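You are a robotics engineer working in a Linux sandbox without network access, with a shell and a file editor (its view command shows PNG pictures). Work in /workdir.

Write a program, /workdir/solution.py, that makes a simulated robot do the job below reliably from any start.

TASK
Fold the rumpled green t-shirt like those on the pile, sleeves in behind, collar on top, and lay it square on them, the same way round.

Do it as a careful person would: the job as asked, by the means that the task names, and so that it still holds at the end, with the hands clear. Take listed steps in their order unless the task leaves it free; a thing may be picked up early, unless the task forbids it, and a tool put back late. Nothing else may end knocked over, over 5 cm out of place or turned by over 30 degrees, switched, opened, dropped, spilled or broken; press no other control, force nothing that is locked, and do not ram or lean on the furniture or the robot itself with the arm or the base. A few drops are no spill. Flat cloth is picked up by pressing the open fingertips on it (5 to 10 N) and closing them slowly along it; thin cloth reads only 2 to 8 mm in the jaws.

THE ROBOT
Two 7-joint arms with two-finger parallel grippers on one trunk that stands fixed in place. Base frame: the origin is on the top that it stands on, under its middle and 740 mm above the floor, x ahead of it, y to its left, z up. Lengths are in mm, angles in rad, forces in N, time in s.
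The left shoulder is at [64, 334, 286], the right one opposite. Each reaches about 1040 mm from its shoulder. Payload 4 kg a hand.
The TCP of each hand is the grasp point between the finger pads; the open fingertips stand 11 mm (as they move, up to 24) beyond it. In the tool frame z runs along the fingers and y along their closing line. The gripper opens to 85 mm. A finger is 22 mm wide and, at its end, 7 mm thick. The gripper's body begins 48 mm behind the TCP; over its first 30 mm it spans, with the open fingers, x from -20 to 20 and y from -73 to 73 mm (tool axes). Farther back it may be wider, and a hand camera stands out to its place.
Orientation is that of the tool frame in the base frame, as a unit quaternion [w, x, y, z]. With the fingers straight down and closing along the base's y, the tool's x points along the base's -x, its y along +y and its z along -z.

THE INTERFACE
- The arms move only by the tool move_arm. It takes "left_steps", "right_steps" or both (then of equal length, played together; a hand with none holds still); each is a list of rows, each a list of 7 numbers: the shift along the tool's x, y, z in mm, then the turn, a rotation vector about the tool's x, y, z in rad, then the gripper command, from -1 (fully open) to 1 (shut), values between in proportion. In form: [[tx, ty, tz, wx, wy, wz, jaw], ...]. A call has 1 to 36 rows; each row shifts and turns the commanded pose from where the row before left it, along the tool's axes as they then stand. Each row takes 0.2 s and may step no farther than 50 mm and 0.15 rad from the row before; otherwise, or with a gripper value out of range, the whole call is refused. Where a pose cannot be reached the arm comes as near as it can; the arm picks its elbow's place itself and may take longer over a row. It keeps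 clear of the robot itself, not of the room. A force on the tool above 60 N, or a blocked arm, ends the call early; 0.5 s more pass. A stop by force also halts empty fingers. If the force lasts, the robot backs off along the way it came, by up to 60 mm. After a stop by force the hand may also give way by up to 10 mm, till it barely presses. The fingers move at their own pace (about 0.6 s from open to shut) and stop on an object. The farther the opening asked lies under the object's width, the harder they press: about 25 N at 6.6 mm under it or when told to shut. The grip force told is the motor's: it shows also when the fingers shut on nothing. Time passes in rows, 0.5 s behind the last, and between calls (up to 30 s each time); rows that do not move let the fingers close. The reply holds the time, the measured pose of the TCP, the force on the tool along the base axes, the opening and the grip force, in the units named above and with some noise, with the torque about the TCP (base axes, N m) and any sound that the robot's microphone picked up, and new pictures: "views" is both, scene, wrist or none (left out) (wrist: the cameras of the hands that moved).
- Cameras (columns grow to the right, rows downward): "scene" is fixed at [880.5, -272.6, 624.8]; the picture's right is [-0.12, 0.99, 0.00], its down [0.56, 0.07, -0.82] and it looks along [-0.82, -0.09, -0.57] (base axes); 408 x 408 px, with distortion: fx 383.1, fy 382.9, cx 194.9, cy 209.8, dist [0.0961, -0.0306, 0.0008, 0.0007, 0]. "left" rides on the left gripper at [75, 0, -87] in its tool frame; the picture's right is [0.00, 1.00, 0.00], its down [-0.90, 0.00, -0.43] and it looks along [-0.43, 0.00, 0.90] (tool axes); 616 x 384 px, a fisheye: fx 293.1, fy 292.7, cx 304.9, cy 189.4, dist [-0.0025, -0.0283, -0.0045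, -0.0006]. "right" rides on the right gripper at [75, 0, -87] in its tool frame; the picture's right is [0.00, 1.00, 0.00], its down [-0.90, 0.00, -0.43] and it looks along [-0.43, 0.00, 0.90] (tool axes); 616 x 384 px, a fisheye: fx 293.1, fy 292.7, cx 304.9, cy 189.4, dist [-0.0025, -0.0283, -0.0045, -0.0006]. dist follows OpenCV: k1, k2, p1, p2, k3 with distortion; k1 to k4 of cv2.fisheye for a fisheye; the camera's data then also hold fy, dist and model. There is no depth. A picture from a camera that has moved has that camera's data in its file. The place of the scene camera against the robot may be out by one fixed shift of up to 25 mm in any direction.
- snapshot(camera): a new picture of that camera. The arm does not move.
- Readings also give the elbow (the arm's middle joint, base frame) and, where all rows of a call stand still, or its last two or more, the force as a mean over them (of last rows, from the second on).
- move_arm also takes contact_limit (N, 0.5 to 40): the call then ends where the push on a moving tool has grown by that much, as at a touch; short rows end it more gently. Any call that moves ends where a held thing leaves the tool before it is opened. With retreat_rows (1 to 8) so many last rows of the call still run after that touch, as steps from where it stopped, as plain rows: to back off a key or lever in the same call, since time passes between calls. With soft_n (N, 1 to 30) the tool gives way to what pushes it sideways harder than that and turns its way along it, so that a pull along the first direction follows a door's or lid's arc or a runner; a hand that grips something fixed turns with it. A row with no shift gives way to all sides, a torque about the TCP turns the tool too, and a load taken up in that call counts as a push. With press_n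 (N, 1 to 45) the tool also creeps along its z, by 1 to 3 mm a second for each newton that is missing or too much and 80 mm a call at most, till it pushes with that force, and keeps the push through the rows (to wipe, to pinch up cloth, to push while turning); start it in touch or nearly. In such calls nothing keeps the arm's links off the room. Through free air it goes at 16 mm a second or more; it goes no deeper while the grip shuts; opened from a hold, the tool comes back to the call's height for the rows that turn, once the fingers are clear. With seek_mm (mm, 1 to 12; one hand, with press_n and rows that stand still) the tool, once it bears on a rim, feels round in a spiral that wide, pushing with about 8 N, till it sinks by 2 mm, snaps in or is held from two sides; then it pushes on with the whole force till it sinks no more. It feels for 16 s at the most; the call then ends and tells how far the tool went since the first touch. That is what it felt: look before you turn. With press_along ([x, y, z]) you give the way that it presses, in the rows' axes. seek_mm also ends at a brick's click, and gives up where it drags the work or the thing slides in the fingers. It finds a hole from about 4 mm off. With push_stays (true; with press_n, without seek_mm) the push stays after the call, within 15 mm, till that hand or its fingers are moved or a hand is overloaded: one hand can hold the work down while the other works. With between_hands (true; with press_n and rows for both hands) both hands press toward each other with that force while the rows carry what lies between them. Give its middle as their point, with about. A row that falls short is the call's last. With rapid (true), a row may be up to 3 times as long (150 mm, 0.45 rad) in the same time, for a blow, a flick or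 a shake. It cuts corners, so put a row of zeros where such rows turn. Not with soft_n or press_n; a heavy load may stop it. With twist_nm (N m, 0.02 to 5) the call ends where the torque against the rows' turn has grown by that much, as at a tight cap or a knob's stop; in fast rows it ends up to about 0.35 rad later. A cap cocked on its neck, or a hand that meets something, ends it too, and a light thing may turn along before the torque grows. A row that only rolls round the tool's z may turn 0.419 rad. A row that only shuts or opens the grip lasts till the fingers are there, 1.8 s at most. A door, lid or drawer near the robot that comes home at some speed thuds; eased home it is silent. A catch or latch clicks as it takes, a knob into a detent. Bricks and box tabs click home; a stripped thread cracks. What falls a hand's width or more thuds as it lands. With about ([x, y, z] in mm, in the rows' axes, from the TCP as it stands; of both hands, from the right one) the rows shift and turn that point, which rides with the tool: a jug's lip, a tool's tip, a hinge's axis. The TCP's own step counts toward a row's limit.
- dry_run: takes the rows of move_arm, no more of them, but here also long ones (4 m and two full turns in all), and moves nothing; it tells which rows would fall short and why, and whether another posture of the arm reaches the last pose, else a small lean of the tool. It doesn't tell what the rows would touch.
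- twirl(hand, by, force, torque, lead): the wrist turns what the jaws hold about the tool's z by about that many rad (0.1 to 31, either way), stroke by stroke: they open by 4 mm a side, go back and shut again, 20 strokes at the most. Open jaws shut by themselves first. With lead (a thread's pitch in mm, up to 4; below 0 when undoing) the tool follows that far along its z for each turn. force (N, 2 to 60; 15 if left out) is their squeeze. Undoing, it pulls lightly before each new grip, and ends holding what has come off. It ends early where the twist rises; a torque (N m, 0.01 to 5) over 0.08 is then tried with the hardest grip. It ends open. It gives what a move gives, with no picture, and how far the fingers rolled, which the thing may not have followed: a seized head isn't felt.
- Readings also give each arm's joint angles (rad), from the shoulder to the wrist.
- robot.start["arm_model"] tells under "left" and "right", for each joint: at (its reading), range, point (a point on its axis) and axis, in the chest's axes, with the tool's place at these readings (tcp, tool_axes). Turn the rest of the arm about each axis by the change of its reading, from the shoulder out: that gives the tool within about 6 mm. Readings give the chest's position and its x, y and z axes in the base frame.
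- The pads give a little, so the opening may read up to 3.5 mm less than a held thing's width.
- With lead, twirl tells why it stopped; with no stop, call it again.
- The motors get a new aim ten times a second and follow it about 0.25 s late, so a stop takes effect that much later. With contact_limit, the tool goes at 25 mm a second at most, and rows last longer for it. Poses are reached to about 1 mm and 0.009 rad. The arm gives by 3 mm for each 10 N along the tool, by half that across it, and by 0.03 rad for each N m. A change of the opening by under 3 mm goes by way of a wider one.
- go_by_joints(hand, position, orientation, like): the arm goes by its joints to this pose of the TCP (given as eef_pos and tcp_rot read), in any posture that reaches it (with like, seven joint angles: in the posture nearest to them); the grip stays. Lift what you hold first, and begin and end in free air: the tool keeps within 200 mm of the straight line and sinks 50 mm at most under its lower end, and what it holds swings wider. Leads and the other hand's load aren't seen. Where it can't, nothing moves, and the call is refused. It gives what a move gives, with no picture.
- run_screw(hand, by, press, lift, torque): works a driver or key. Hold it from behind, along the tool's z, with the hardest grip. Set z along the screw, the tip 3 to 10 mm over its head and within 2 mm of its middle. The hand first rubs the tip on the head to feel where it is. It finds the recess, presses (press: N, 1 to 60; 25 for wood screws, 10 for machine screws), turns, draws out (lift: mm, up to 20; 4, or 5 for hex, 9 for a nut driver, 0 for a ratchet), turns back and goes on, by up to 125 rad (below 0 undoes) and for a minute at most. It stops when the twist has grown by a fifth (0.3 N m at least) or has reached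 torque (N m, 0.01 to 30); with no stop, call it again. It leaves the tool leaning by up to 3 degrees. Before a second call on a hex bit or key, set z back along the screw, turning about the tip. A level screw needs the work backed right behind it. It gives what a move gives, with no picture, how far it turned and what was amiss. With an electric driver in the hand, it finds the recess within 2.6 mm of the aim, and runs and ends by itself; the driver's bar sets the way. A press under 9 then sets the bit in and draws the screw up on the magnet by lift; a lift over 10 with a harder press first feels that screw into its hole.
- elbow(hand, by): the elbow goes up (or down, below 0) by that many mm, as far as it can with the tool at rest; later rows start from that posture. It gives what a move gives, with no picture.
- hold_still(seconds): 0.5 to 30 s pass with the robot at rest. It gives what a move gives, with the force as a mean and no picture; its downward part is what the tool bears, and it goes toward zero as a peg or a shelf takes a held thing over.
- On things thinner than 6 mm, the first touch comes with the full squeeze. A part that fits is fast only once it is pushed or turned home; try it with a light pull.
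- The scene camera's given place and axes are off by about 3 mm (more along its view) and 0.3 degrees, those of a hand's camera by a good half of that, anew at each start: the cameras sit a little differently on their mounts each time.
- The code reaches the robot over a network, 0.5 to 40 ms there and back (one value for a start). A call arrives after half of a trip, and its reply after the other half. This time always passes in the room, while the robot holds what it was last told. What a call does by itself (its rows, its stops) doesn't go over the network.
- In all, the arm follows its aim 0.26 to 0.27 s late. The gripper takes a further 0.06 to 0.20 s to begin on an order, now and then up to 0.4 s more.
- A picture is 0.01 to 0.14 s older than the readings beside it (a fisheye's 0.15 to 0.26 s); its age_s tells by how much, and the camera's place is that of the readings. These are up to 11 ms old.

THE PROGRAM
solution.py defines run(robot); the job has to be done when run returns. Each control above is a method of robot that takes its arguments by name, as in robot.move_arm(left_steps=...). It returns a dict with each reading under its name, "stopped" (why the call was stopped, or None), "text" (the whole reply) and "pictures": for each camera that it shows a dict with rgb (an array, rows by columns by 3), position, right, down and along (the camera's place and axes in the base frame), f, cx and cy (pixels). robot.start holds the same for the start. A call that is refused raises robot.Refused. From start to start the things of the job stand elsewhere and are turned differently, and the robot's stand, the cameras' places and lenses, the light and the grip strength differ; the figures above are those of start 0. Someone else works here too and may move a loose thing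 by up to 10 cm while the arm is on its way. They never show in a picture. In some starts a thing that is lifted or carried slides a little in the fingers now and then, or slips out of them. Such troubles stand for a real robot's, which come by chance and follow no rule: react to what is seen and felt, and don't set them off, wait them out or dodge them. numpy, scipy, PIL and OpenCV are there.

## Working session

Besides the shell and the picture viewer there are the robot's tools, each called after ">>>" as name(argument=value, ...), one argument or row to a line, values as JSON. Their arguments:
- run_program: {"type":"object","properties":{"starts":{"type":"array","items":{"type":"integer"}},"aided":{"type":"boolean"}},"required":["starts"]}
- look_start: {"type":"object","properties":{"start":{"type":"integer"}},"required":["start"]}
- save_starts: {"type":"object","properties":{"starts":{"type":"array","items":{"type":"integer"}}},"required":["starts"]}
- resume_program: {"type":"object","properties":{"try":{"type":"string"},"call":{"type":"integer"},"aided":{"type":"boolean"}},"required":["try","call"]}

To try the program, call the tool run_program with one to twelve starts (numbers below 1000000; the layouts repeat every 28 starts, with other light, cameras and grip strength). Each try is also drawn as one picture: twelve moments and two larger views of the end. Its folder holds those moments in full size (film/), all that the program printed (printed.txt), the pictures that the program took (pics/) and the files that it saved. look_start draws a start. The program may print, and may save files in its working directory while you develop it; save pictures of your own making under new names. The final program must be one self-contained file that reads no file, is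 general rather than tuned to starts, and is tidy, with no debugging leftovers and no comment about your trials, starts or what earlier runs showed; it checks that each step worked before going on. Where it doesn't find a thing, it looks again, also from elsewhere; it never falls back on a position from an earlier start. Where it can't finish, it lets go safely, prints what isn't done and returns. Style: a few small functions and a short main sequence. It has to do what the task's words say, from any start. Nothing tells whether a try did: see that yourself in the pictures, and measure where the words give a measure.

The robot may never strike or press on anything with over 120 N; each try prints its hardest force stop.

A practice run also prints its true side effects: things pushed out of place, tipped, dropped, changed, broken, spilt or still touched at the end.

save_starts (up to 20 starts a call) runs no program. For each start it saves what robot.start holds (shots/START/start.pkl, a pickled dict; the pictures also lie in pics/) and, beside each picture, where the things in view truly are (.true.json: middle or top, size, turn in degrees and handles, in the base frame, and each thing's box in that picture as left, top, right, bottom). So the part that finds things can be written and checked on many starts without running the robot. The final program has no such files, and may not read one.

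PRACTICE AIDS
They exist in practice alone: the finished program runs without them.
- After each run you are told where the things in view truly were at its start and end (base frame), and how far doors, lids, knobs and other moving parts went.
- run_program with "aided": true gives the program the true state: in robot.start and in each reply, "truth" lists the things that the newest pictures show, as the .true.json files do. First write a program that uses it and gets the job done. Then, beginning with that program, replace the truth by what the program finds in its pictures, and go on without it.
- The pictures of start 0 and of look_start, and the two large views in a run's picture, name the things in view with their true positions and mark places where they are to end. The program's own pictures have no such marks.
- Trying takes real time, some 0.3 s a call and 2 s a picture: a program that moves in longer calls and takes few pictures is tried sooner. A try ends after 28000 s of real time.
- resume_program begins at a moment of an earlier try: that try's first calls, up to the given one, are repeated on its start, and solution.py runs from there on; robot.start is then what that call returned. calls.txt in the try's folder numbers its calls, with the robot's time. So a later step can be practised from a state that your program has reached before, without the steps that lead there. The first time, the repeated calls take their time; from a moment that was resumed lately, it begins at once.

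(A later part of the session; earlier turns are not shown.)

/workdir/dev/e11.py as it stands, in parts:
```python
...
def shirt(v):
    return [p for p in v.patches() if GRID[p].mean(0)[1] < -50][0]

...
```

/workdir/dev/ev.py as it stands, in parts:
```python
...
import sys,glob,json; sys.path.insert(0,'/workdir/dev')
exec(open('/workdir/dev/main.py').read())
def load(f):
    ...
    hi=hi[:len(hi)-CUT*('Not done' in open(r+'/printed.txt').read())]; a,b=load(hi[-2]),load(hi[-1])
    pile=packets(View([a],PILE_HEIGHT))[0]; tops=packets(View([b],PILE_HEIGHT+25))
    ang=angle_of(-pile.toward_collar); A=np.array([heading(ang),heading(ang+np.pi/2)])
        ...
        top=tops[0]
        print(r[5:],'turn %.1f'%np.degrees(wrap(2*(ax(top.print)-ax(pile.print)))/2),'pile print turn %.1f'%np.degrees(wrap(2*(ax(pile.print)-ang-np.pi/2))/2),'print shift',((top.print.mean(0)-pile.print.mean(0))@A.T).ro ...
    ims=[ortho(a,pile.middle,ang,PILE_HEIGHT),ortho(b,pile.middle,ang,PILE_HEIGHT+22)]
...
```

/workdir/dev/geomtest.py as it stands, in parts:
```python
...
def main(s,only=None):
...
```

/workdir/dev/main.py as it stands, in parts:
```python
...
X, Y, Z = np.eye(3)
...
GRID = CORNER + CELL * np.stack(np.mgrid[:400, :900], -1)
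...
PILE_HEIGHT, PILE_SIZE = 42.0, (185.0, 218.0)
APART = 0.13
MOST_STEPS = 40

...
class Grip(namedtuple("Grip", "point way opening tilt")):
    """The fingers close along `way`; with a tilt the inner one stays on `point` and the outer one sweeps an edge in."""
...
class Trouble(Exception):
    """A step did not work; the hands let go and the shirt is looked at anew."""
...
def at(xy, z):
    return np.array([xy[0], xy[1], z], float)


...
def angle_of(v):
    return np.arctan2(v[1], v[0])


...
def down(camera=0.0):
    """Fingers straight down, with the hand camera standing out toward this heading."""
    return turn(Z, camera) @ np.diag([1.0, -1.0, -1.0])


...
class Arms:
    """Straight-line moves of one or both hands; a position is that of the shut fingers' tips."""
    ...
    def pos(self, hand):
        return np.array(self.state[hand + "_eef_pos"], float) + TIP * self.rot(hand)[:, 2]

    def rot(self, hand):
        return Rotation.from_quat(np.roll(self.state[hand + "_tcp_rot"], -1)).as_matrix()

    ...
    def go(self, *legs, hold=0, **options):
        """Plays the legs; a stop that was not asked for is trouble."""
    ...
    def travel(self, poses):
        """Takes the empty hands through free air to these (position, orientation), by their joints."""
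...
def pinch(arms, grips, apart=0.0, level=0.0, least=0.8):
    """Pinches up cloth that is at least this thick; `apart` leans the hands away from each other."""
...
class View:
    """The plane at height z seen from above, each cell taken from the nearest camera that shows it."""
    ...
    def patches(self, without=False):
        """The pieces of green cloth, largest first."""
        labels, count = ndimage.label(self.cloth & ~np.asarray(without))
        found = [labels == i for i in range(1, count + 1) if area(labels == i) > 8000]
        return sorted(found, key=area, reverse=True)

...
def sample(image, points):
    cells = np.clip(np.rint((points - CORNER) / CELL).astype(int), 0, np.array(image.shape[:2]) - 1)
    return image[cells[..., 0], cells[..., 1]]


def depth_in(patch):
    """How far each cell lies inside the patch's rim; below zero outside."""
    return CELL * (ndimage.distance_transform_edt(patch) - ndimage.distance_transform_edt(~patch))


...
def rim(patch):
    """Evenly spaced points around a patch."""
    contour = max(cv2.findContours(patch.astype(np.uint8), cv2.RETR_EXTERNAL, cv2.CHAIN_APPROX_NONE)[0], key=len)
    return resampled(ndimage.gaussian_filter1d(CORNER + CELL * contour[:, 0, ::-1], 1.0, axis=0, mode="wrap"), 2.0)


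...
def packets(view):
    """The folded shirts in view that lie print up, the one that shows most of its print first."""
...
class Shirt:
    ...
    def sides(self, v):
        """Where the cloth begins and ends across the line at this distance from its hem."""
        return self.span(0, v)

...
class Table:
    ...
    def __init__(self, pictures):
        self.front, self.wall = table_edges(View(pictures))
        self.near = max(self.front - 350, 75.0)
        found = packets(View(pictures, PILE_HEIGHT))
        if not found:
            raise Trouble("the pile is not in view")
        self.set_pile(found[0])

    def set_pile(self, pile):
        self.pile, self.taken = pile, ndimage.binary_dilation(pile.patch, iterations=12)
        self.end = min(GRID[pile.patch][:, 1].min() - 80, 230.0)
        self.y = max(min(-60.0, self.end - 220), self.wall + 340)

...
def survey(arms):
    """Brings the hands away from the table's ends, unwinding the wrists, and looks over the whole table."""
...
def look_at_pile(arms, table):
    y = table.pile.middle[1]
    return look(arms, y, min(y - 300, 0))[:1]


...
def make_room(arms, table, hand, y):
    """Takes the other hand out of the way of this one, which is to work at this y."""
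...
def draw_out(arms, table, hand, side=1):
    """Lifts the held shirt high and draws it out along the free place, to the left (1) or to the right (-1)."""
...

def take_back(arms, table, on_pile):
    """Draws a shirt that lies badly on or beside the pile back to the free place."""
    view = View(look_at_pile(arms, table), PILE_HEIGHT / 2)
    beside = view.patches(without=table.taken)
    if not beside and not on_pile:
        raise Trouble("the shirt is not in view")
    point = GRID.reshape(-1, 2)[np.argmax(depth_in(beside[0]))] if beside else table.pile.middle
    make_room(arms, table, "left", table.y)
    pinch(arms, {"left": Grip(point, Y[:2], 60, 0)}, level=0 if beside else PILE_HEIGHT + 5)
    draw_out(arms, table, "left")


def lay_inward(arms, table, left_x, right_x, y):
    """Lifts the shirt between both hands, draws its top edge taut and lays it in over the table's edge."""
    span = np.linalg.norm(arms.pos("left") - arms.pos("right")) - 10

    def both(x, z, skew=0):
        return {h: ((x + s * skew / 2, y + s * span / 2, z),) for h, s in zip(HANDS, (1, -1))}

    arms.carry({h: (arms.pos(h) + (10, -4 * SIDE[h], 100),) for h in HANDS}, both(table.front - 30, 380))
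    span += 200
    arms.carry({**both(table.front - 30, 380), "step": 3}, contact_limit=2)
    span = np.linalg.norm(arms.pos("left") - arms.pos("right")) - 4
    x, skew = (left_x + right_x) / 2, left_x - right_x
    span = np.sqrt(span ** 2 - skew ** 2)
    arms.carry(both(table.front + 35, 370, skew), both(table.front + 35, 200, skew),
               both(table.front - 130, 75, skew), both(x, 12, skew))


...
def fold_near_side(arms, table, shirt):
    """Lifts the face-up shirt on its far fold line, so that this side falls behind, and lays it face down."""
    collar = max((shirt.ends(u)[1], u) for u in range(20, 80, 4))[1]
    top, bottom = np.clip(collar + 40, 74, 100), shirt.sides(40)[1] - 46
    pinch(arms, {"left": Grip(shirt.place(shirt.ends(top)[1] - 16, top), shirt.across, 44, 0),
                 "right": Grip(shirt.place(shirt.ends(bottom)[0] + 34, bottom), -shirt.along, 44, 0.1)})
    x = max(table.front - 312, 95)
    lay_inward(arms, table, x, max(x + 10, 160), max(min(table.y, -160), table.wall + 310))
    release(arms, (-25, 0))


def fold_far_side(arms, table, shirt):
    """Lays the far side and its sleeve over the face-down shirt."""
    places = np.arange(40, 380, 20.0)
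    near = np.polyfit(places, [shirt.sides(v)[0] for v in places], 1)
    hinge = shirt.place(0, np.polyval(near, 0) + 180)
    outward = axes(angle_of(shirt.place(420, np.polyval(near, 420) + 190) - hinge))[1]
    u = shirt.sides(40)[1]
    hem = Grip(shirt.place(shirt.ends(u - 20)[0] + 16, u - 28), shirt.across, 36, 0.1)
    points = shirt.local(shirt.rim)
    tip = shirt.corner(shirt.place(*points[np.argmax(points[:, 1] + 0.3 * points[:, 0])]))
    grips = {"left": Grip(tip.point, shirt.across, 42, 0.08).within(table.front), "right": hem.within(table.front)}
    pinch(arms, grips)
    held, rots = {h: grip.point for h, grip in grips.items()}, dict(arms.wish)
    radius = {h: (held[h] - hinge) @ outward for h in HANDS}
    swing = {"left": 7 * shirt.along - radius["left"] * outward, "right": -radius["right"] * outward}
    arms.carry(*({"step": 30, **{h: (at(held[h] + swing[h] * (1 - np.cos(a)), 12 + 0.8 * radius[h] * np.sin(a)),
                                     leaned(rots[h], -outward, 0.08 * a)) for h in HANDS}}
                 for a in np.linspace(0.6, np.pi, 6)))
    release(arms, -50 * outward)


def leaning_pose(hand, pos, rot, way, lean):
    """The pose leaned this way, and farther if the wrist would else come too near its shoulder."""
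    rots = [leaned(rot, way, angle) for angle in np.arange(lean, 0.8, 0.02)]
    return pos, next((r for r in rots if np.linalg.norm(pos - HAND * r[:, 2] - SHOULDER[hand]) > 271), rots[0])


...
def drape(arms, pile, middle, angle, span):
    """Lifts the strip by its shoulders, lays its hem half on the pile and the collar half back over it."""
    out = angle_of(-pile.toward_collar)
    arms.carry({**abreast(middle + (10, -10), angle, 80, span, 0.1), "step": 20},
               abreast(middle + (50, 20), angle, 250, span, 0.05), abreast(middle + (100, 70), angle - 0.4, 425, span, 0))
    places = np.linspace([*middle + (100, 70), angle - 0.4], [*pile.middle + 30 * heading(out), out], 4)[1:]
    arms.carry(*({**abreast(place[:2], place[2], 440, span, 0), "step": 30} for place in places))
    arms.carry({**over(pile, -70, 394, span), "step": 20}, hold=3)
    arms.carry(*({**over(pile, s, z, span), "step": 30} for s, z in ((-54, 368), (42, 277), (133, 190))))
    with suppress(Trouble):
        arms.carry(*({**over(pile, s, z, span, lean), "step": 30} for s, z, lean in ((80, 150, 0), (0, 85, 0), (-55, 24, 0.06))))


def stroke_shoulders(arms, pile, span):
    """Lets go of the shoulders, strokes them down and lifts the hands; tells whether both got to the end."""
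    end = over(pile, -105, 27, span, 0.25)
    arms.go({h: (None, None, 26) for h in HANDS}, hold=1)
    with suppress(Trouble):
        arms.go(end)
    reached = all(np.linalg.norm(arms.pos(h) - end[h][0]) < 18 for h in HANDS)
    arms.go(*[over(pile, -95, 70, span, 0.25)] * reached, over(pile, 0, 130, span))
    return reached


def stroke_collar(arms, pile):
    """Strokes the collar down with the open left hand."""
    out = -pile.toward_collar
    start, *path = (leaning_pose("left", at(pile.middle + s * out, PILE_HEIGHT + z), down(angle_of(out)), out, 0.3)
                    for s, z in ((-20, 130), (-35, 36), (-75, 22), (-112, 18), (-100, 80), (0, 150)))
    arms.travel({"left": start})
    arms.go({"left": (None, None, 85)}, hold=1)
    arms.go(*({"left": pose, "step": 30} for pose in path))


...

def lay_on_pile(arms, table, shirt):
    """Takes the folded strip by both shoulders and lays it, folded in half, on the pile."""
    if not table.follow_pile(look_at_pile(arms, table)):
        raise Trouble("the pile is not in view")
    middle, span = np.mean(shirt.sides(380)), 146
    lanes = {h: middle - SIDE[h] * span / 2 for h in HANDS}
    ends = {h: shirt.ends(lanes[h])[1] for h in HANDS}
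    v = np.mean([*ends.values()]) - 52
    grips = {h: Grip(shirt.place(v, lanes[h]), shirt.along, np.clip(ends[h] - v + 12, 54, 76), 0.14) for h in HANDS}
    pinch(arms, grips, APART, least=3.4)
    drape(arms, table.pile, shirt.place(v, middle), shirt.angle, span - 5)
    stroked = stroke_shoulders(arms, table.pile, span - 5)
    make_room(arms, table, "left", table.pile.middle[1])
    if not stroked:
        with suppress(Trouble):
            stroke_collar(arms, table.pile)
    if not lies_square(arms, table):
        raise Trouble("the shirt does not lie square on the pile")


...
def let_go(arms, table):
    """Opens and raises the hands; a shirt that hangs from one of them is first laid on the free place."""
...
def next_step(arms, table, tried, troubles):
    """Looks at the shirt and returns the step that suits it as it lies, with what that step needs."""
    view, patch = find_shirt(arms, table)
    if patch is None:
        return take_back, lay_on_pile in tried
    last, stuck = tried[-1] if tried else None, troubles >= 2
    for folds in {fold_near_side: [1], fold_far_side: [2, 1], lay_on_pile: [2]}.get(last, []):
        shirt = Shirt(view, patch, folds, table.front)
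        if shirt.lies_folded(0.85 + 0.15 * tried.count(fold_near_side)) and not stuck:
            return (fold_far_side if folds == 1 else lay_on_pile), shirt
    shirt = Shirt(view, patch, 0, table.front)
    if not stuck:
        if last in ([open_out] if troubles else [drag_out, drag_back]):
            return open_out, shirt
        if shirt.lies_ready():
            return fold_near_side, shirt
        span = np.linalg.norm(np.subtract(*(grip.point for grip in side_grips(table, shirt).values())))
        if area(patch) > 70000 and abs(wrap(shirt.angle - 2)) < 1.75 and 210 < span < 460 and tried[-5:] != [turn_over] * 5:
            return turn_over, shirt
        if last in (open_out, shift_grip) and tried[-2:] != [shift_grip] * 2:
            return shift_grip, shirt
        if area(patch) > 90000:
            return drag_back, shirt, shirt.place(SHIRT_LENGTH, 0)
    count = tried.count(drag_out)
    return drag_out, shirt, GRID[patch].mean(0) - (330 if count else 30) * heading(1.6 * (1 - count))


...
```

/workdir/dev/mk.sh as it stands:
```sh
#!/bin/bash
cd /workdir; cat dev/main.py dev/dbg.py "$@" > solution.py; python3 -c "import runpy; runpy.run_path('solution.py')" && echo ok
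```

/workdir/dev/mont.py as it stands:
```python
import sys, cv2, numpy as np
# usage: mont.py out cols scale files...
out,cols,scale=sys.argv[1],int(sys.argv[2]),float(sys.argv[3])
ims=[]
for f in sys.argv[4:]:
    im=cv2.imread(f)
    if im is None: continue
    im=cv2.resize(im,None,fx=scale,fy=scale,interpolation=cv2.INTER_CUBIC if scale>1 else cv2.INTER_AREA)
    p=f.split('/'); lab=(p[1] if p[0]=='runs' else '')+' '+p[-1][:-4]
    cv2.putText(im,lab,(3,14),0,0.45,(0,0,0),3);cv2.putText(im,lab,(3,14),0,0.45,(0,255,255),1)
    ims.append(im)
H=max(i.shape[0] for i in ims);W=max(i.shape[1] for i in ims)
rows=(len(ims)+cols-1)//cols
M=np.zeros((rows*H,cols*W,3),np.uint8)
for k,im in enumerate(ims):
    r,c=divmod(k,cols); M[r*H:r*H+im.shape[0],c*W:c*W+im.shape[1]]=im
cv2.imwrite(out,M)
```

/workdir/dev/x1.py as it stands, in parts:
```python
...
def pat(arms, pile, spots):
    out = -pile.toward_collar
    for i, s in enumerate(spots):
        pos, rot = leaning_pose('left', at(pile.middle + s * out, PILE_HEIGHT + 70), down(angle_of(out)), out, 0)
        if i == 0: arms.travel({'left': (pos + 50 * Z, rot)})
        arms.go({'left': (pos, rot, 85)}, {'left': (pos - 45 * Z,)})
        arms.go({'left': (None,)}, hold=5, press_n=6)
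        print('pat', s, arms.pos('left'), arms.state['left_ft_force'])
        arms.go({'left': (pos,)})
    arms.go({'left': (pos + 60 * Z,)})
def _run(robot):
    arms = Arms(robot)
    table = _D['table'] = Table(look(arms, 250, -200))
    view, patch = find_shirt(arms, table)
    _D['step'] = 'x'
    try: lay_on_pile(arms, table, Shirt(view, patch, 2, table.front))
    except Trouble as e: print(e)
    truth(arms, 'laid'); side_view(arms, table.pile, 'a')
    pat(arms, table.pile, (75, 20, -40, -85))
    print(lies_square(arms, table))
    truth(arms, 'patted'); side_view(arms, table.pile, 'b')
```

```bash
cd /workdir; python3 dev/mont.py /tmp/m.png 2 1.3 runs/031_start45/side_a.png runs/031_start45/side_b.png; tail -25 runs/031_start45/moves.txt | cut -c1-100; for f in $(ls runs/030_start{88,50,53,45}/pics/*true* 2>/dev/null | head -3); do echo $f; done
```

```text
24 go_by 0 rt1 t271.3  r [ 443 -225  424] w26.1 F[ 0.7 -0.4 -0.7] q[ 0.2  0.3 -0.   1.1 -0.   1.8 -0
25 move_ 2 rt4 t272.8  l [442  75 424] w85.1 F[-0.6  0.1 -1. ] q[ 0.5  0.5 -0.   0.9 -0.1  1.9 -0.6]
27 go_by 0 rt3 t277.4  r [ 325 -140  128] w85.3 F[-0.4 -0.2 -0.8] q[-0.1  0.5  0.   2.4 -1.3  0.8 -0
28 move_ 2 rt3 t278.3  r [ 325 -140  128] w85.3 F[0.3 0.1 0.3] q[-0.1  0.5  0.   2.4 -1.3  0.8 -0.4]
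29 go_by 0 rt3 t282.7  r [ 440 -320  424] w85.3 F[-0.2  0.  -0.3] q[ 0.   0.2 -0.   1.3  0.   1.7 -0
30 go_by 0 rt2 t286.0  l [417  68 186] w85.1 F[ 0.7  0.1 -0.2] q[ 0.6  0.4 -0.   1.7  0.   1.  -0.6]
31 move_ 3 rt2 t287.2  l [417  67  92] w85.1 F[-0.3  0.3  0.5] q[ 0.6  0.6 -0.   1.8  0.   0.7 -0.5]
32 move_ 6 rt10 t288.9  l [417  67  77] w85.1 F[-0.6  0.2  0.6] q[ 0.6  0.6 -0.   1.8  0.   0.7 -0.5
33 move_ 2 rt6 t289.9  l [417  70 136] w85.1 F[-0.2 -0.1 -0.2] q[ 0.6  0.5 -0.   1.8  0.   0.8 -0.5]
34 move_ 3 rt2 t291.0  l [361  72  90] w85.1 F[ 0.5  0.1 -0.4] q[ 0.7  0.5 -0.   2.   0.   0.6 -0.6]
35 move_ 6 rt12 t292.7  l [361  72  76] w85.1 F[-0.1 -0.7 -0.2] q[ 0.7  0.6 -0.   2.   0.   0.6 -0.6
36 move_ 2 rt6 t293.7  l [363  72 136] w85.1 F[-0.1  0.   0. ] q[ 0.7  0.4 -0.   1.9  0.   0.8 -0.6]
37 move_ 3 rt3 t294.8  l [302  81  90] w85.1 F[-0.1  0.3  0.5] q[ 0.8  0.4 -0.   2.1  0.   0.6 -0.7]
38 move_ 6 rt13 t296.6  l [302  81  77] w85.1 F[-0.4  0.3  0.2] q[ 0.8  0.5 -0.   2.1  0.   0.5 -0.7
39 move_ 2 rt6 t297.5  l [303  79 136] w85.1 F[-0.7 -0.3  0.5] q[ 0.8  0.3 -0.   2.1  0.   0.7 -0.7]
40 move_ 2 rt3 t298.4  l [257  82  91] w85.1 F[-0.2  0.5  0.3] q[ 0.9  0.4 -0.   2.2  0.   0.5 -0.8]
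41 move_ 6 rt12 t300.2  l [257  83  79] w85.1 F[-0.6 -0.3  1. ] q[ 0.9  0.4 -0.   2.2  0.   0.5 -0.8
42 move_ 2 rt8 t301.1  l [257  82 137] w85.1 F[-0.2  0.3 -0.4] q[ 0.9  0.3 -0.   2.2  0.   0.7 -0.8]
43 move_ 2 rt1 t302.1  l [257  83 196] w85.1 F[ 0.3 -0.2  0.4] q[ 0.8  0.2 -0.1  2.1  0.   0.9 -0.8]
44 go_by 0 rt2 t305.7  l [442  75 424] w85.1 F[-0.5 -0.6  0.1] q[ 0.5  0.4 -0.   0.9 -0.1  1.9 -0.6]
45 go_by 0 rt2 t307.1  r [ 444 -225  424] w85.3 F[ 0.5 -0.4  1. ] q[ 0.2  0.3  0.   1.1 -0.   1.8 -0
46 move_ 2 rt3 t308.1  l [443  75 424] w85.1 F[ 0.3 -0.5 -0.6] q[ 0.5  0.4 -0.   0.9 -0.1  1.9 -0.6]
48 go_by 0 rt3 t312.7  r [ 324 -141  128] w85.3 F[ 0.   0.  -0.3] q[-0.1  0.5  0.   2.4 -1.3  0.8 -0
49 move_ 2 rt3 t313.7  r [ 324 -141  128] w85.3 F[-0.4  0.   0.1] q[-0.1  0.5  0.   2.4 -1.3  0.8 -0
50 go_by 0 rt3 t318.1  r [ 440 -320  424] w85.3 F[ 1.1  0.1 -0.2] q[ 0.   0.2  0.   1.3  0.   1.7 -0
```

View /tmp/m.png

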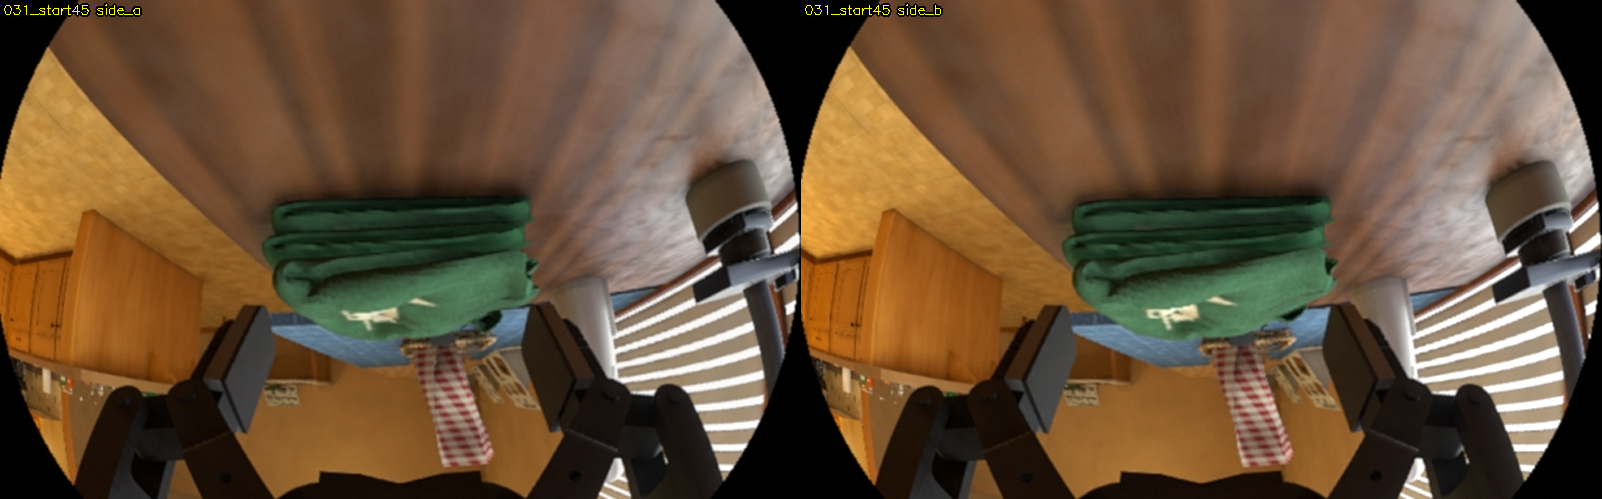

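```bash
cd /workdir && sed -i "s/pos - 45 \* Z/pos - 62 * Z/; s/hold=5, press_n=6/hold=9, press_n=6/; s/(75, 20, -40, -85))/(-85, -30, 25, 60, 88))/" dev/x1.py && bash dev/mk.sh dev/x1.py
```

```text
ok
```

>>> resume_program(
  try="030_start45",
  call=65,
  aided=true,
)

```text
start 45: the program ran to its end; ended at 326 s after 53 calls; force stops 0; side effects: none; picture: runs/032_start45/film.png
truly, at the start (base frame, mm): green t-shirt middle [363.0, -413.0, 26.0]; folded green t-shirt middle [335.0, 75.0, 31.0], turned 84.0 degrees; folded green t-shirt middle [325.0, 78.0, 10.0], turned 81.0 degrees
truly, at the end (base frame, mm): green t-shirt middle [340.0, 77.0, 53.0]; folded green t-shirt middle [335.0, 75.0, 31.0], turned 84.0 degrees; folded green t-shirt middle [325.0, 78.0, 10.0], turned 81.0 degrees
[3] v01_pile [340.7  71.6] out -6.1 [200.5 214.2] print [363.3  61.6] 4992
[6] v02_shirt2 75k miss 4.3/3/4 ang 93 print 0[9] v03_pile [341.6  74.4] out -5.7 [177.9 214.5] print [364.1  62.2] 4684
 w [7.5, 5.2] l(149,-174) w7.5 r(294,-165) w5.2
[25] v04_pile [339.7  87.1] out -2.6 [204.4 227.1] print [353.4  53. ] 4624
laid [{'centre': [339.0, 77.0, 55.0], 'corners': [[410.0, 197.0, 28.0], [236.0, 168.0, 37.0], [241.0, -2.0, 52.0], [428.0, -12.0, 59.0]], 'top_z': 89.0}]
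pat -85 [258.1  82.1  39.5] [0.2, 0.6, 4.0]
pat -30 [310.7  77.1  39.1] [0.5, 0.1, 4.6]
pat 25 [367.8  73.2  38.6] [-1.0, 0.8, 5.4]
pat 60 [401.   66.   36.6] [-1.2, 0.7, 7.0]
pat 88 [428.4  65.6  35.5] [-1.0, 0.1, 4.9]
[49] v05_pile [342.  86.] out -0.0 [200. 224.] print [355.5  54.2] 4596
True
patted [{'centre': [340.0, 77.0, 53.0], 'corners': [[430.0, -11.0, 58.0], [411.0, 196.0, 25.0], [236.0, 169.0, 36.0], [243.0, -4.0, 47.0]], 'top_z': 76.0}]
```

```bash
cd /workdir; python3 dev/mont.py /tmp/m.png 4 0.8 runs/032_start45/side_a.png runs/032_start45/side_b.png runs/032_start45/v0{4,5}*.png runs/031_start45/v0{2,4}*.png runs/032_start45/v02*.png; ls runs/032_start45/pics | grep png | tr '\n' ' '
```

```text
095_left.png 095_right.png 098_left.png 098_right.png 102_left.png 102_right.png 105_left.png 105_right.png 124_left.png 124_right.png 125_scene.png 127_right.png 150_left.png 150_right.png 151_scene.png 153_right.png 
```

View /tmp/m.png

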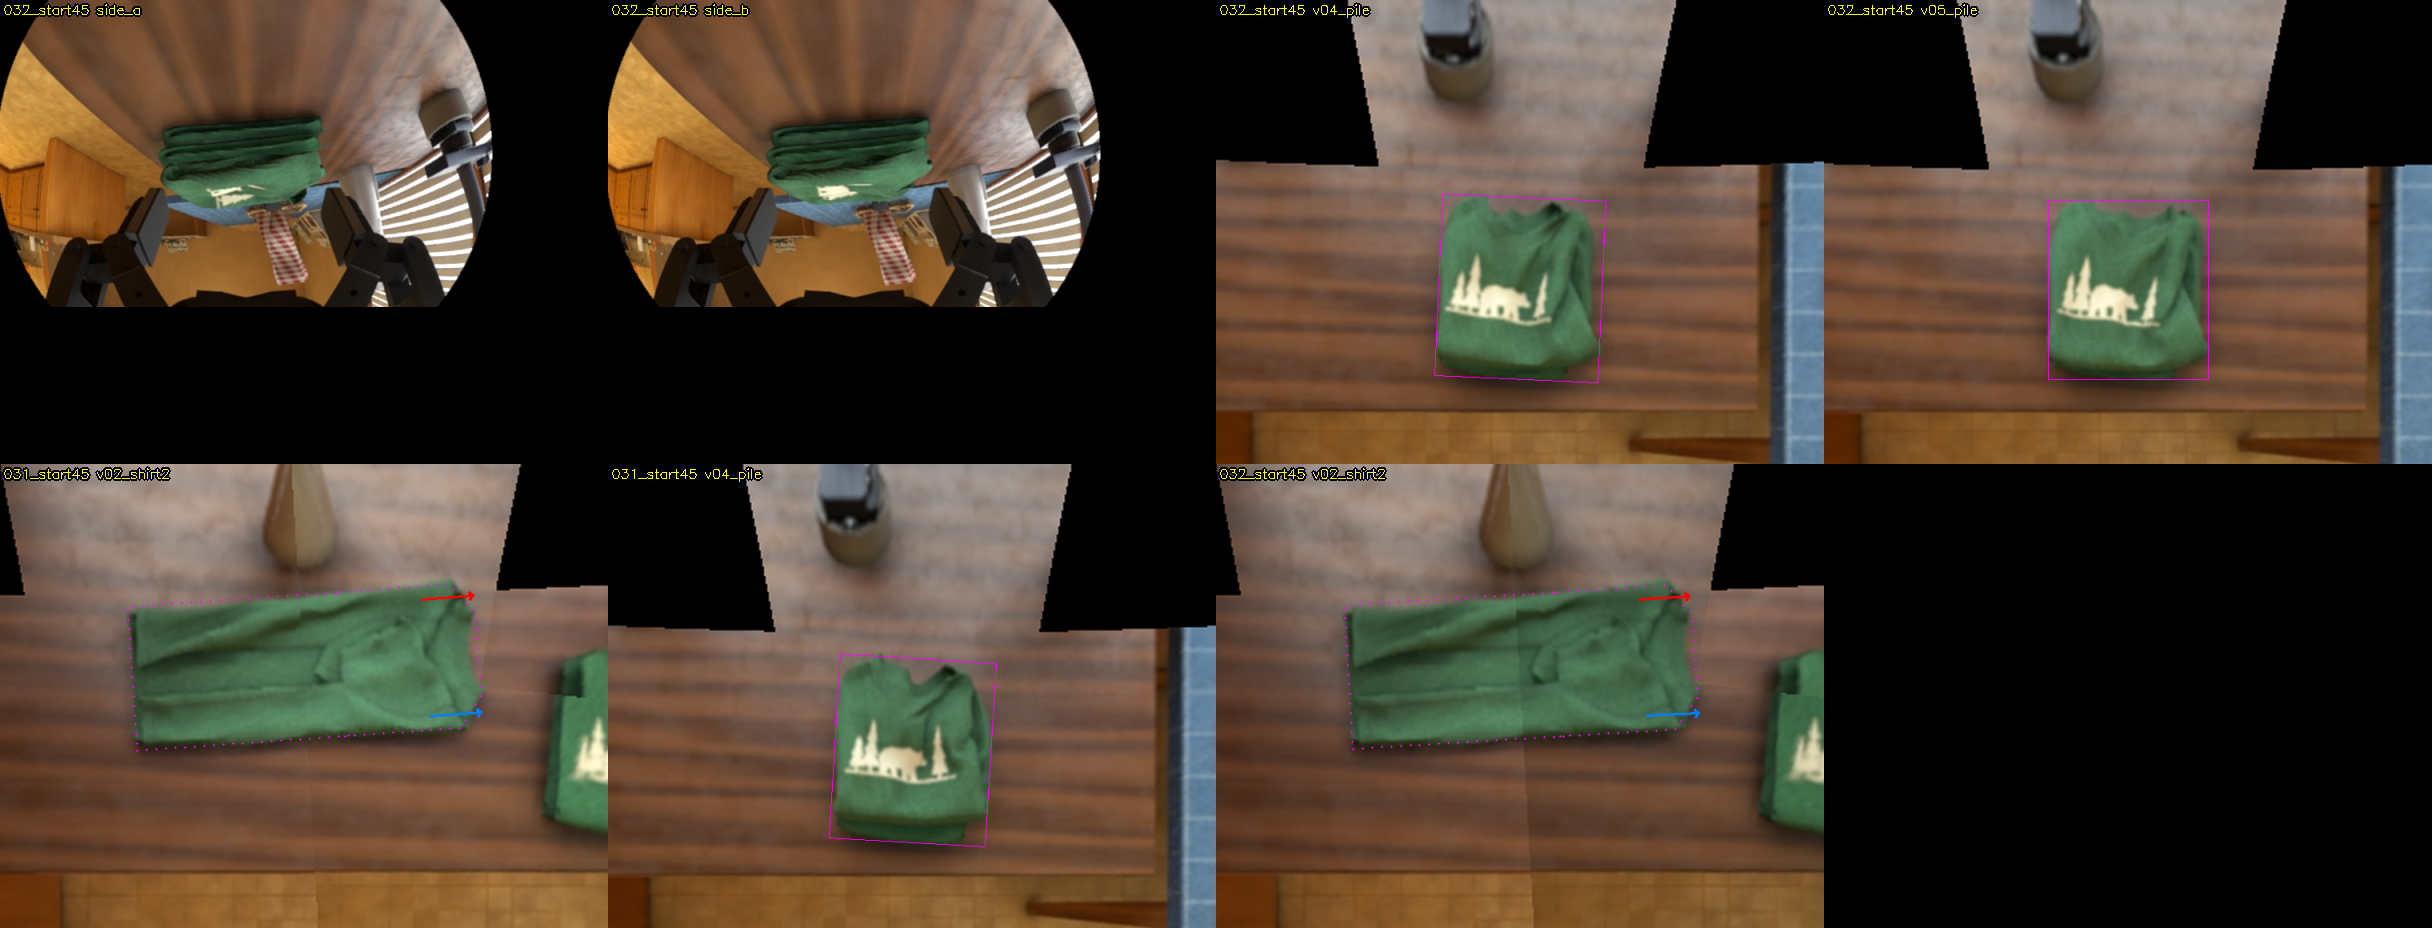

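```bash
cd /workdir && ls runs/030_start45/pics | grep png | tail -36 | tr '\n' ' '; tail -14 runs/030_start45/moves.txt | cut -c1-60; python3 dev/mont.py /tmp/m.png 4 0.8 $(ls runs/030_start45/pics/*_left.png | tail -12 | head -8) $(ls runs/030_start50/pics/*_left.png | tail -12 | head -8)
```

```text
090_left.png 090_right.png 093_left.png 093_right.png 097_left.png 097_right.png 097_scene.png 098_left.png 098_right.png 098_scene.png 099_left.png 099_right.png 099_scene.png 100_left.png 100_right.png 100_scene.png 101_left.png 101_right.png 101_scene.png 102_left.png 102_right.png 102_scene.png 103_left.png 103_right.png 103_scene.png 104_left.png 104_right.png 104_scene.png 105_left.png 105_right.png 105_scene.png 106_left.png 106_right.png 106_scene.png 111_left.png 111_right.png 71 move_ 3 rt5 t222.5  l [ 144 -142   33] w64.1 F[ 0.  -0.7 
72 move_ 13 rt28 t225.6  l [ 147 -176   27] w5.3 F[0.  1.2 6
73 move_ 13 rt36 t229.0  l [253 -77 445] w4.8 F[-0.5  1.   0
74 move_ 10 rt31 t231.8  l [380 143 464] w4.8 F[-0.3 -0.2 -0
75 move_ 9 rt23 t234.2  l [278 157 459] w4.8 F[ 0.4  0.8 -0.
76 move_ 12 rt30 t237.2  l [480 137 256] w4.8 F[ 0.5 -0.5 -1
77 move_ 10 rt33 t239.9  l [294 153  90] w4.8 F[0.9 0.  0.7]
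78 move_ 2 rt19 t241.2  l [294 153  90] w25.8 F[ 0.8 -0.4  0
79 move_ 2 rt14 t242.4  l [249 157  92] w25.8 F[ 1.3  0.5 -0
80 move_ 4 rt13 t243.8  l [349 148 197] w25.8 F[0.4 0.7 0. ]
81 go_by 0 rt6 t250.7  r [ 440 -245  424] w25.8 F[-0.4 -0.4 
82 go_by 0 rt4 t256.3  l [443  75 424] w25.8 F[-0.2  0.5  0.
83 go_by 0 rt1 t257.5  r [ 443 -225  424] w25.8 F[-0.4  0.6 
84 move_ 2 rt4 t259.0  l [443  75 424] w84.9 F[ 0.3  0.2 -0.
```

View /tmp/m.png

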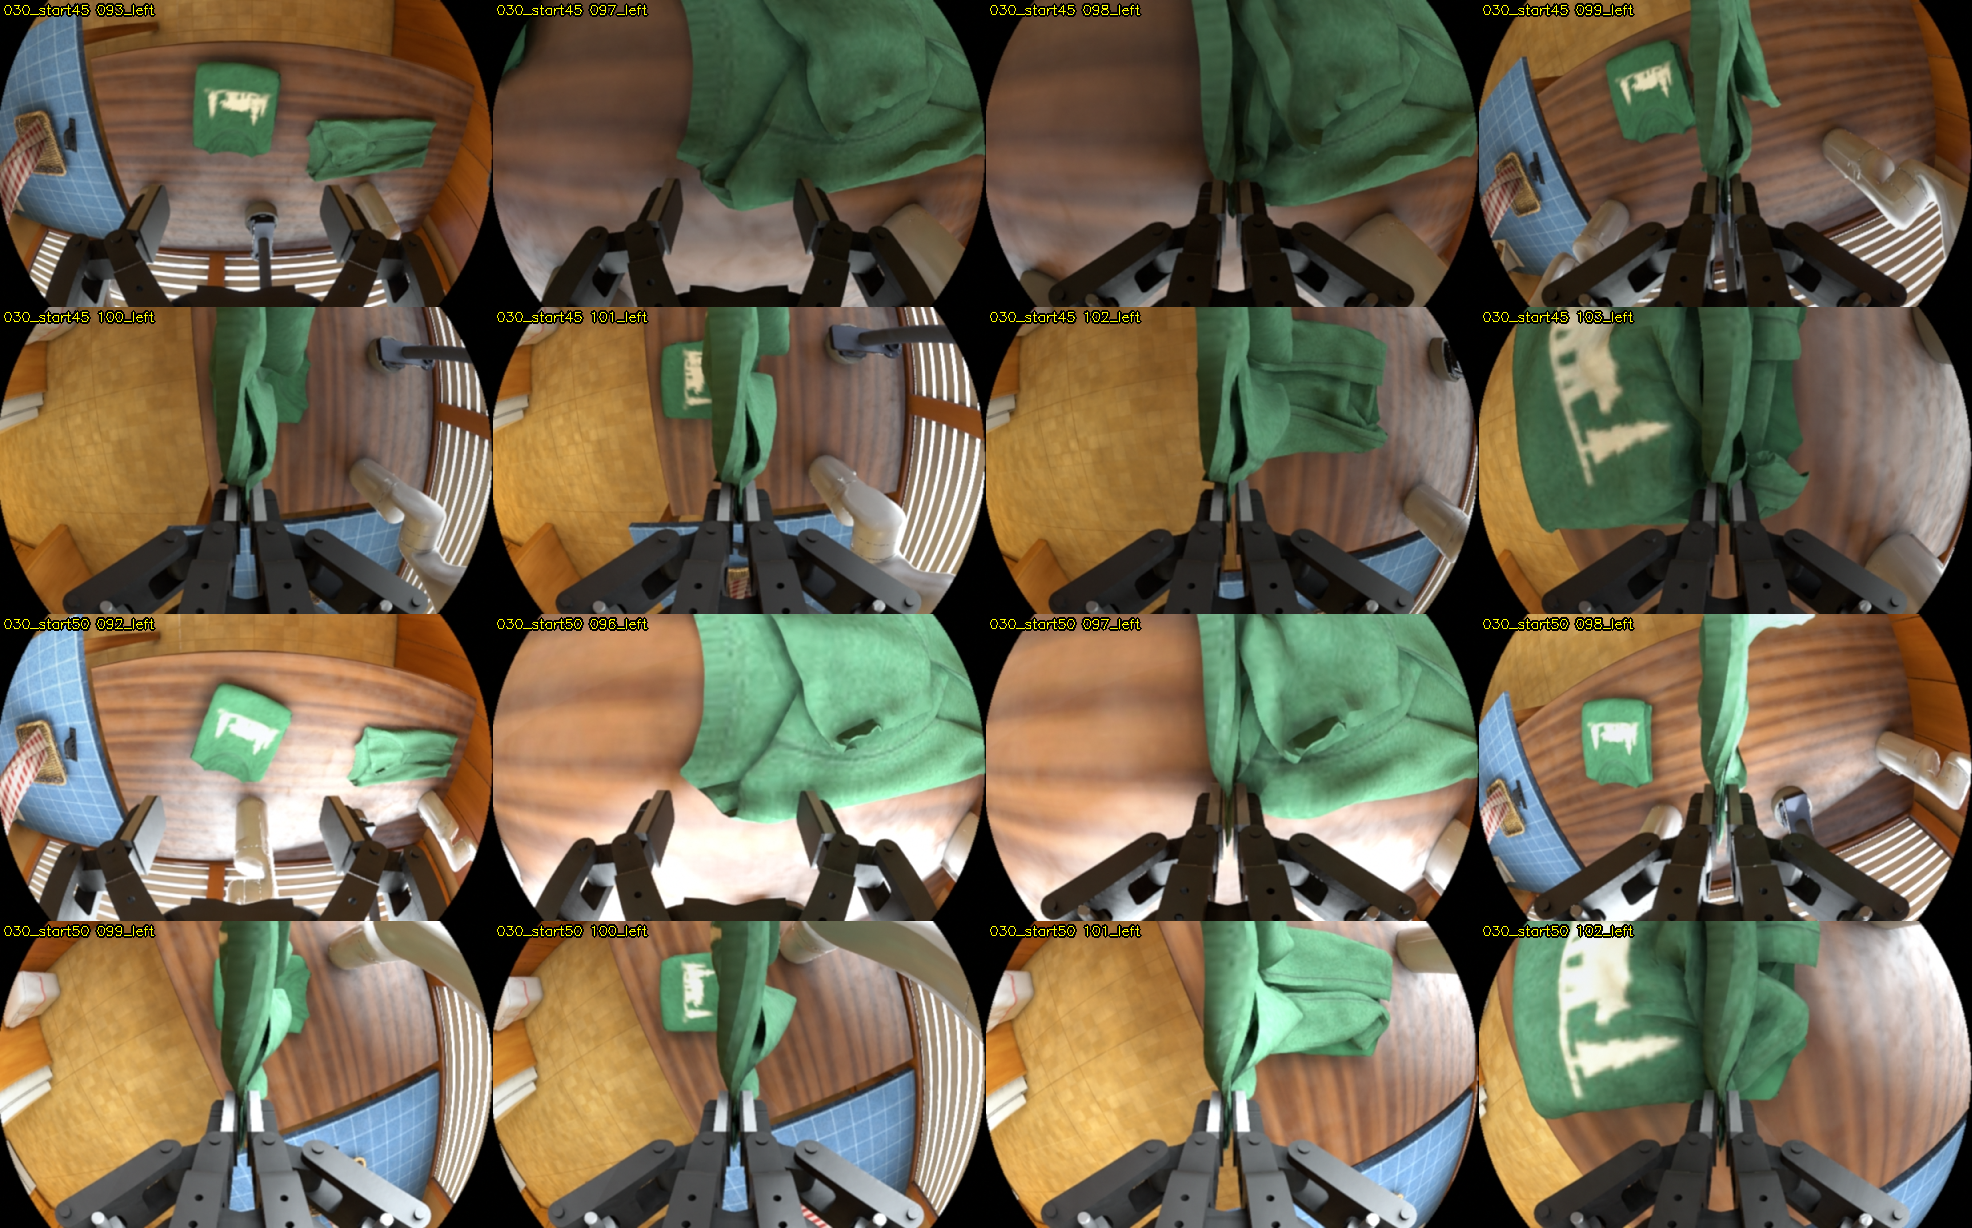

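```bash
cd /workdir && python3 - <<'E'
p='dev/main.py'; s=open(p).read()
def rep(a,b):
    global s
    assert s.count(a)==1,(a,s.count(a)); s=s.replace(a,b)
def repdef(name,nxt,new):
    global s
    i=s.index('def '+name+'('); j=s.index(nxt,i+5) if nxt else len(s); s=s[:i]+new+s[j:]
rep("np.clip(collar + 40, 74, 100), shirt.sides(40)[1] - 46","np.clip(collar + 49, 82, 104), shirt.sides(40)[1] - 46")
rep("np.polyval(near, 0) + 180","np.polyval(near, 0) + 182")
rep("np.polyval(near, 420) + 190","np.polyval(near, 420) + 198")
rep("middle, span = np.mean(shirt.sides(380)), 146","middle, span = np.mean(shirt.sides(380)) + 4, 146")
repdef('stroke_collar','def lay_on_pile','''def pat_flat(arms, pile, stroke):
    """Pats the folded shirt flat with the open left hand, after stroking its collar down if need be."""
    def pose(s, z):
        out = -pile.toward_collar
        return {"left": leaning_pose("left", at(pile.middle + s * out, PILE_HEIGHT + z), down(angle_of(out)), out, 0)}

    arms.travel(pose(-20, 130))
    arms.go({"left": (None, None, 85)}, hold=1)
    if stroke:
        arms.go(*({**pose(s, z), "step": 30} for s, z in ((-35, 36), (-75, 22), (-112, 18), (-100, 60))))
    for s in (-82, -28, 26, 80):
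        arms.go(pose(s, 50), {**pose(s, 8), "step": 22})
        arms.go({"left": (None,)}, hold=8, press_n=5, press_along=(-Z @ arms.rot("left")).tolist())
        arms.go(pose(s, 50))


''')
rep('''    drape(arms, table.pile, shirt.place(v, middle), shirt.angle, span - 5)
''','''    table.covered = True
    drape(arms, table.pile, shirt.place(v, middle), shirt.angle, span - 5)
''')
rep('''    if not stroked:
        with suppress(Trouble):
            stroke_collar(arms, table.pile)
    if not lies_square(arms, table):
        raise Trouble("the shirt does not lie square on the pile")
''','''    with suppress(Trouble):
        pat_flat(arms, table.pile, not stroked)
    arms.go({"left": (at(arms.pos("left"), PILE_HEIGHT + 150),)})


def lies_square(arms, table, slack):
    """Whether the shirt keeps within the pile's outline, with its print on top and lying as the pile's own did."""
    def long_axis(points):
        return np.linalg.eigh(np.cov(points.T))[1][:, 1]

    pile = table.pile
    place, inside = pile.print.mean(0) + 10 * pile.toward_collar, depth_in(pile.patch)
    return any(sample(inside, rim(top.patch)).min() > -28 * slack and len(top.print) > 0.7 * len(pile.print) / slack
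               and np.linalg.norm(top.print.mean(0) - place) < 26 * slack
               and abs(long_axis(top.print) @ long_axis(pile.print)) > np.cos(0.19 * slack)
               for top in packets(View(look_at_pile(arms, table), PILE_HEIGHT + 20)))
''')
rep('''        self.set_pile(found[0])
''','''        self.set_pile(found[0])
        self.covered = False
''')
repdef('take_back','def lay_inward','''def take_back(arms, table, attempt):
    """Draws a shirt that lies badly on or beside the pile back to the free place."""
    view = View(look_at_pile(arms, table), PILE_HEIGHT / 2)
    points = [GRID.reshape(-1, 2)[np.argmax(depth_in(patch))] for patch in view.patches(without=table.taken)[:1]]
    points += [table.pile.middle] * table.covered
    if not points:
        raise Trouble("the shirt is not in view")
    point = points[attempt % len(points)]
    make_room(arms, table, "left", table.y)
    arms.travel({"left": (at(point, 160), down())})
    arms.go({"left": (at(point, 90), None, 60)})
    arms.go({"left": (at(point, 0),), "step": 5}, contact_limit=3)
    level = arms.pos("left")[2]
    arms.go({"left": (at(point, level + 110),)})
    pinch(arms, {"left": Grip(point, Y[:2], 60, 0)}, level=level)
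    draw_out(arms, table, "left")


''')
rep("        return take_back, lay_on_pile in tried","        return take_back, tried.count(take_back)")
repdef('run',None,'''def fold_and_lay(arms, table):
    """Works on the shirt, looking at it anew after every step, until it has been laid on the pile."""
    tried, troubles = [], 0
    while len(tried) < MOST_STEPS and troubles < 6:
        try:
            step, *needs = next_step(arms, table, tried, troubles)
            tried.append(step)
            step(arms, table, *needs)
            if step is lay_on_pile:
                return
            troubles = 0
        except Trouble as trouble:
            print("Looking again:", trouble)
            let_go(arms, table)
            troubles += 1
    raise Trouble("the shirt could not be folded and laid on the pile")


def run(robot):
    arms = Arms(robot)
    try:
        table = survey(arms)
        for slack in (1.0, 1.25, 1.5):
            fold_and_lay(arms, table)
            if lies_square(arms, table, slack):
                return print("Done: the shirt lies folded on the pile.")
        raise Trouble("the folded shirt does not lie square on the pile")
    except Trouble as trouble:
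        print("Not done:", trouble)
''')
rep("MOST_STEPS = 40","MOST_STEPS = 32")
open(p,'w').write(s)
E
cat > dev/short.py <<'E'

MOST_STEPS = 14
_lies_square = lies_square
def lies_square(arms, table, slack):
    print('SQUARE', _lies_square(arms, table, slack)); return True
E
python3 - <<'E'
s=open('/workdir/dev/ev.py').read()
s=s.replace("len(top.print)/len(pile.print))","'%.2f'%(len(top.print)/len(pile.print)),'overhang %.0f'%-sample(depth_in(pile.patch),rim(top.patch)).min())").replace("PILE_HEIGHT+25","PILE_HEIGHT+20")
open('/workdir/dev/ev.py','w').write(s)
E
python3 dev/ev.py /tmp/e.png runs/028_start49 runs/028_start52 runs/029_start{60,62,87,54} runs/030_start{88,50,53,45}; python3 - <<'E'
import sys,glob,json,os
exec(open('/workdir/dev/main.py').read())
def load(f):
    d=json.load(open(f[:-4]+'.json')); d={k:np.array(v) if isinstance(v,list) else v for k,v in d.items()}; d['rgb']=cv2.imread(f)[...,::-1].copy(); return d
for r in ('031','032'):
    fs=[f for f in sorted(glob.glob(f'/workdir/runs/{r}_start45/pics/*_left.png'))]
    pile=packets(View([load(fs[-3])],42))[0]
    for f in fs[-2:]:
        top=packets(View([load(f)],62))[0]; print(r,-sample(depth_in(pile.patch),rim(top.patch)).min(),top.print.mean(0)-pile.print.mean(0))
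E
```

```text
028_start49 turn 7.9 pile print turn -0.8 print shift [-0.  2.] extent [[[-103.0, 106.0], [-88.0, 88.0]], [[-98.0, 116.0], [-81.0, 94.0]]] 0.85 overhang 14
028_start52 turn 6.2 pile print turn -0.6 print shift [-18.   0.] extent [[[-102.0, 106.0], [-90.0, 90.0]], [[-115.0, 111.0], [-93.0, 83.0]]] 1.08 overhang 18
029_start60 turn 2.7 pile print turn -0.8 print shift [-6. 10.] extent [[[-103.0, 106.0], [-89.0, 88.0]], [[-112.0, 117.0], [-90.0, 100.0]]] 0.82 overhang 19
029_start62 turn 10.4 pile print turn -0.6 print shift [-22.  16.] extent [[[-102.0, 105.0], [-88.0, 87.0]], [[-105.0, 114.0], [-89.0, 101.0]]] 0.91 overhang 22
029_start87 turn 0.8 pile print turn 0.2 print shift [-16.  -7.] extent [[[-103.0, 106.0], [-88.0, 88.0]], [[-116.0, 109.0], [-91.0, 87.0]]] 1.06 overhang 24
029_start54 turn 4.6 pile print turn -1.4 print shift [-32.   9.] extent [[[-104.0, 107.0], [-87.0, 87.0]], [[-126.0, 117.0], [-83.0, 103.0]]] 1.03 overhang 33
030_start88 turn 8.0 pile print turn 0.2 print shift [-23.  -7.] extent [[[-104.0, 107.0], [-89.0, 90.0]], [[-115.0, 118.0], [-91.0, 84.0]]] 1.04 overhang 18
030_start50 turn 3.5 pile print turn -0.9 print shift [-24.   1.] extent [[[-102.0, 105.0], [-87.0, 87.0]], [[-113.0, 109.0], [-84.0, 87.0]]] 1.01 overhang 18
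030_start53 turn -1.0 pile print turn -0.5 print shift [-11.  -9.] extent [[[-103.0, 105.0], [-87.0, 87.0]], [[-107.0, 112.0], [-92.0, 87.0]]] 0.91 overhang 16
030_start45 turn 4.2 pile print turn -1.1 print shift [-12.  -3.] extent [[[-101.0, 105.0], [-87.0, 86.0]], [[-106.0, 108.0], [-88.0, 98.0]]] 1.00 overhang 20
031 20.8806130178211 [-14.02412946  -3.91895952]
031 21.540659228538015 [-13.51206838  -3.16745299]
032 32.0 [-10.6612114   -9.23578463]
032 32.0624390837628 [-8.62976085 -8.02694951]
```

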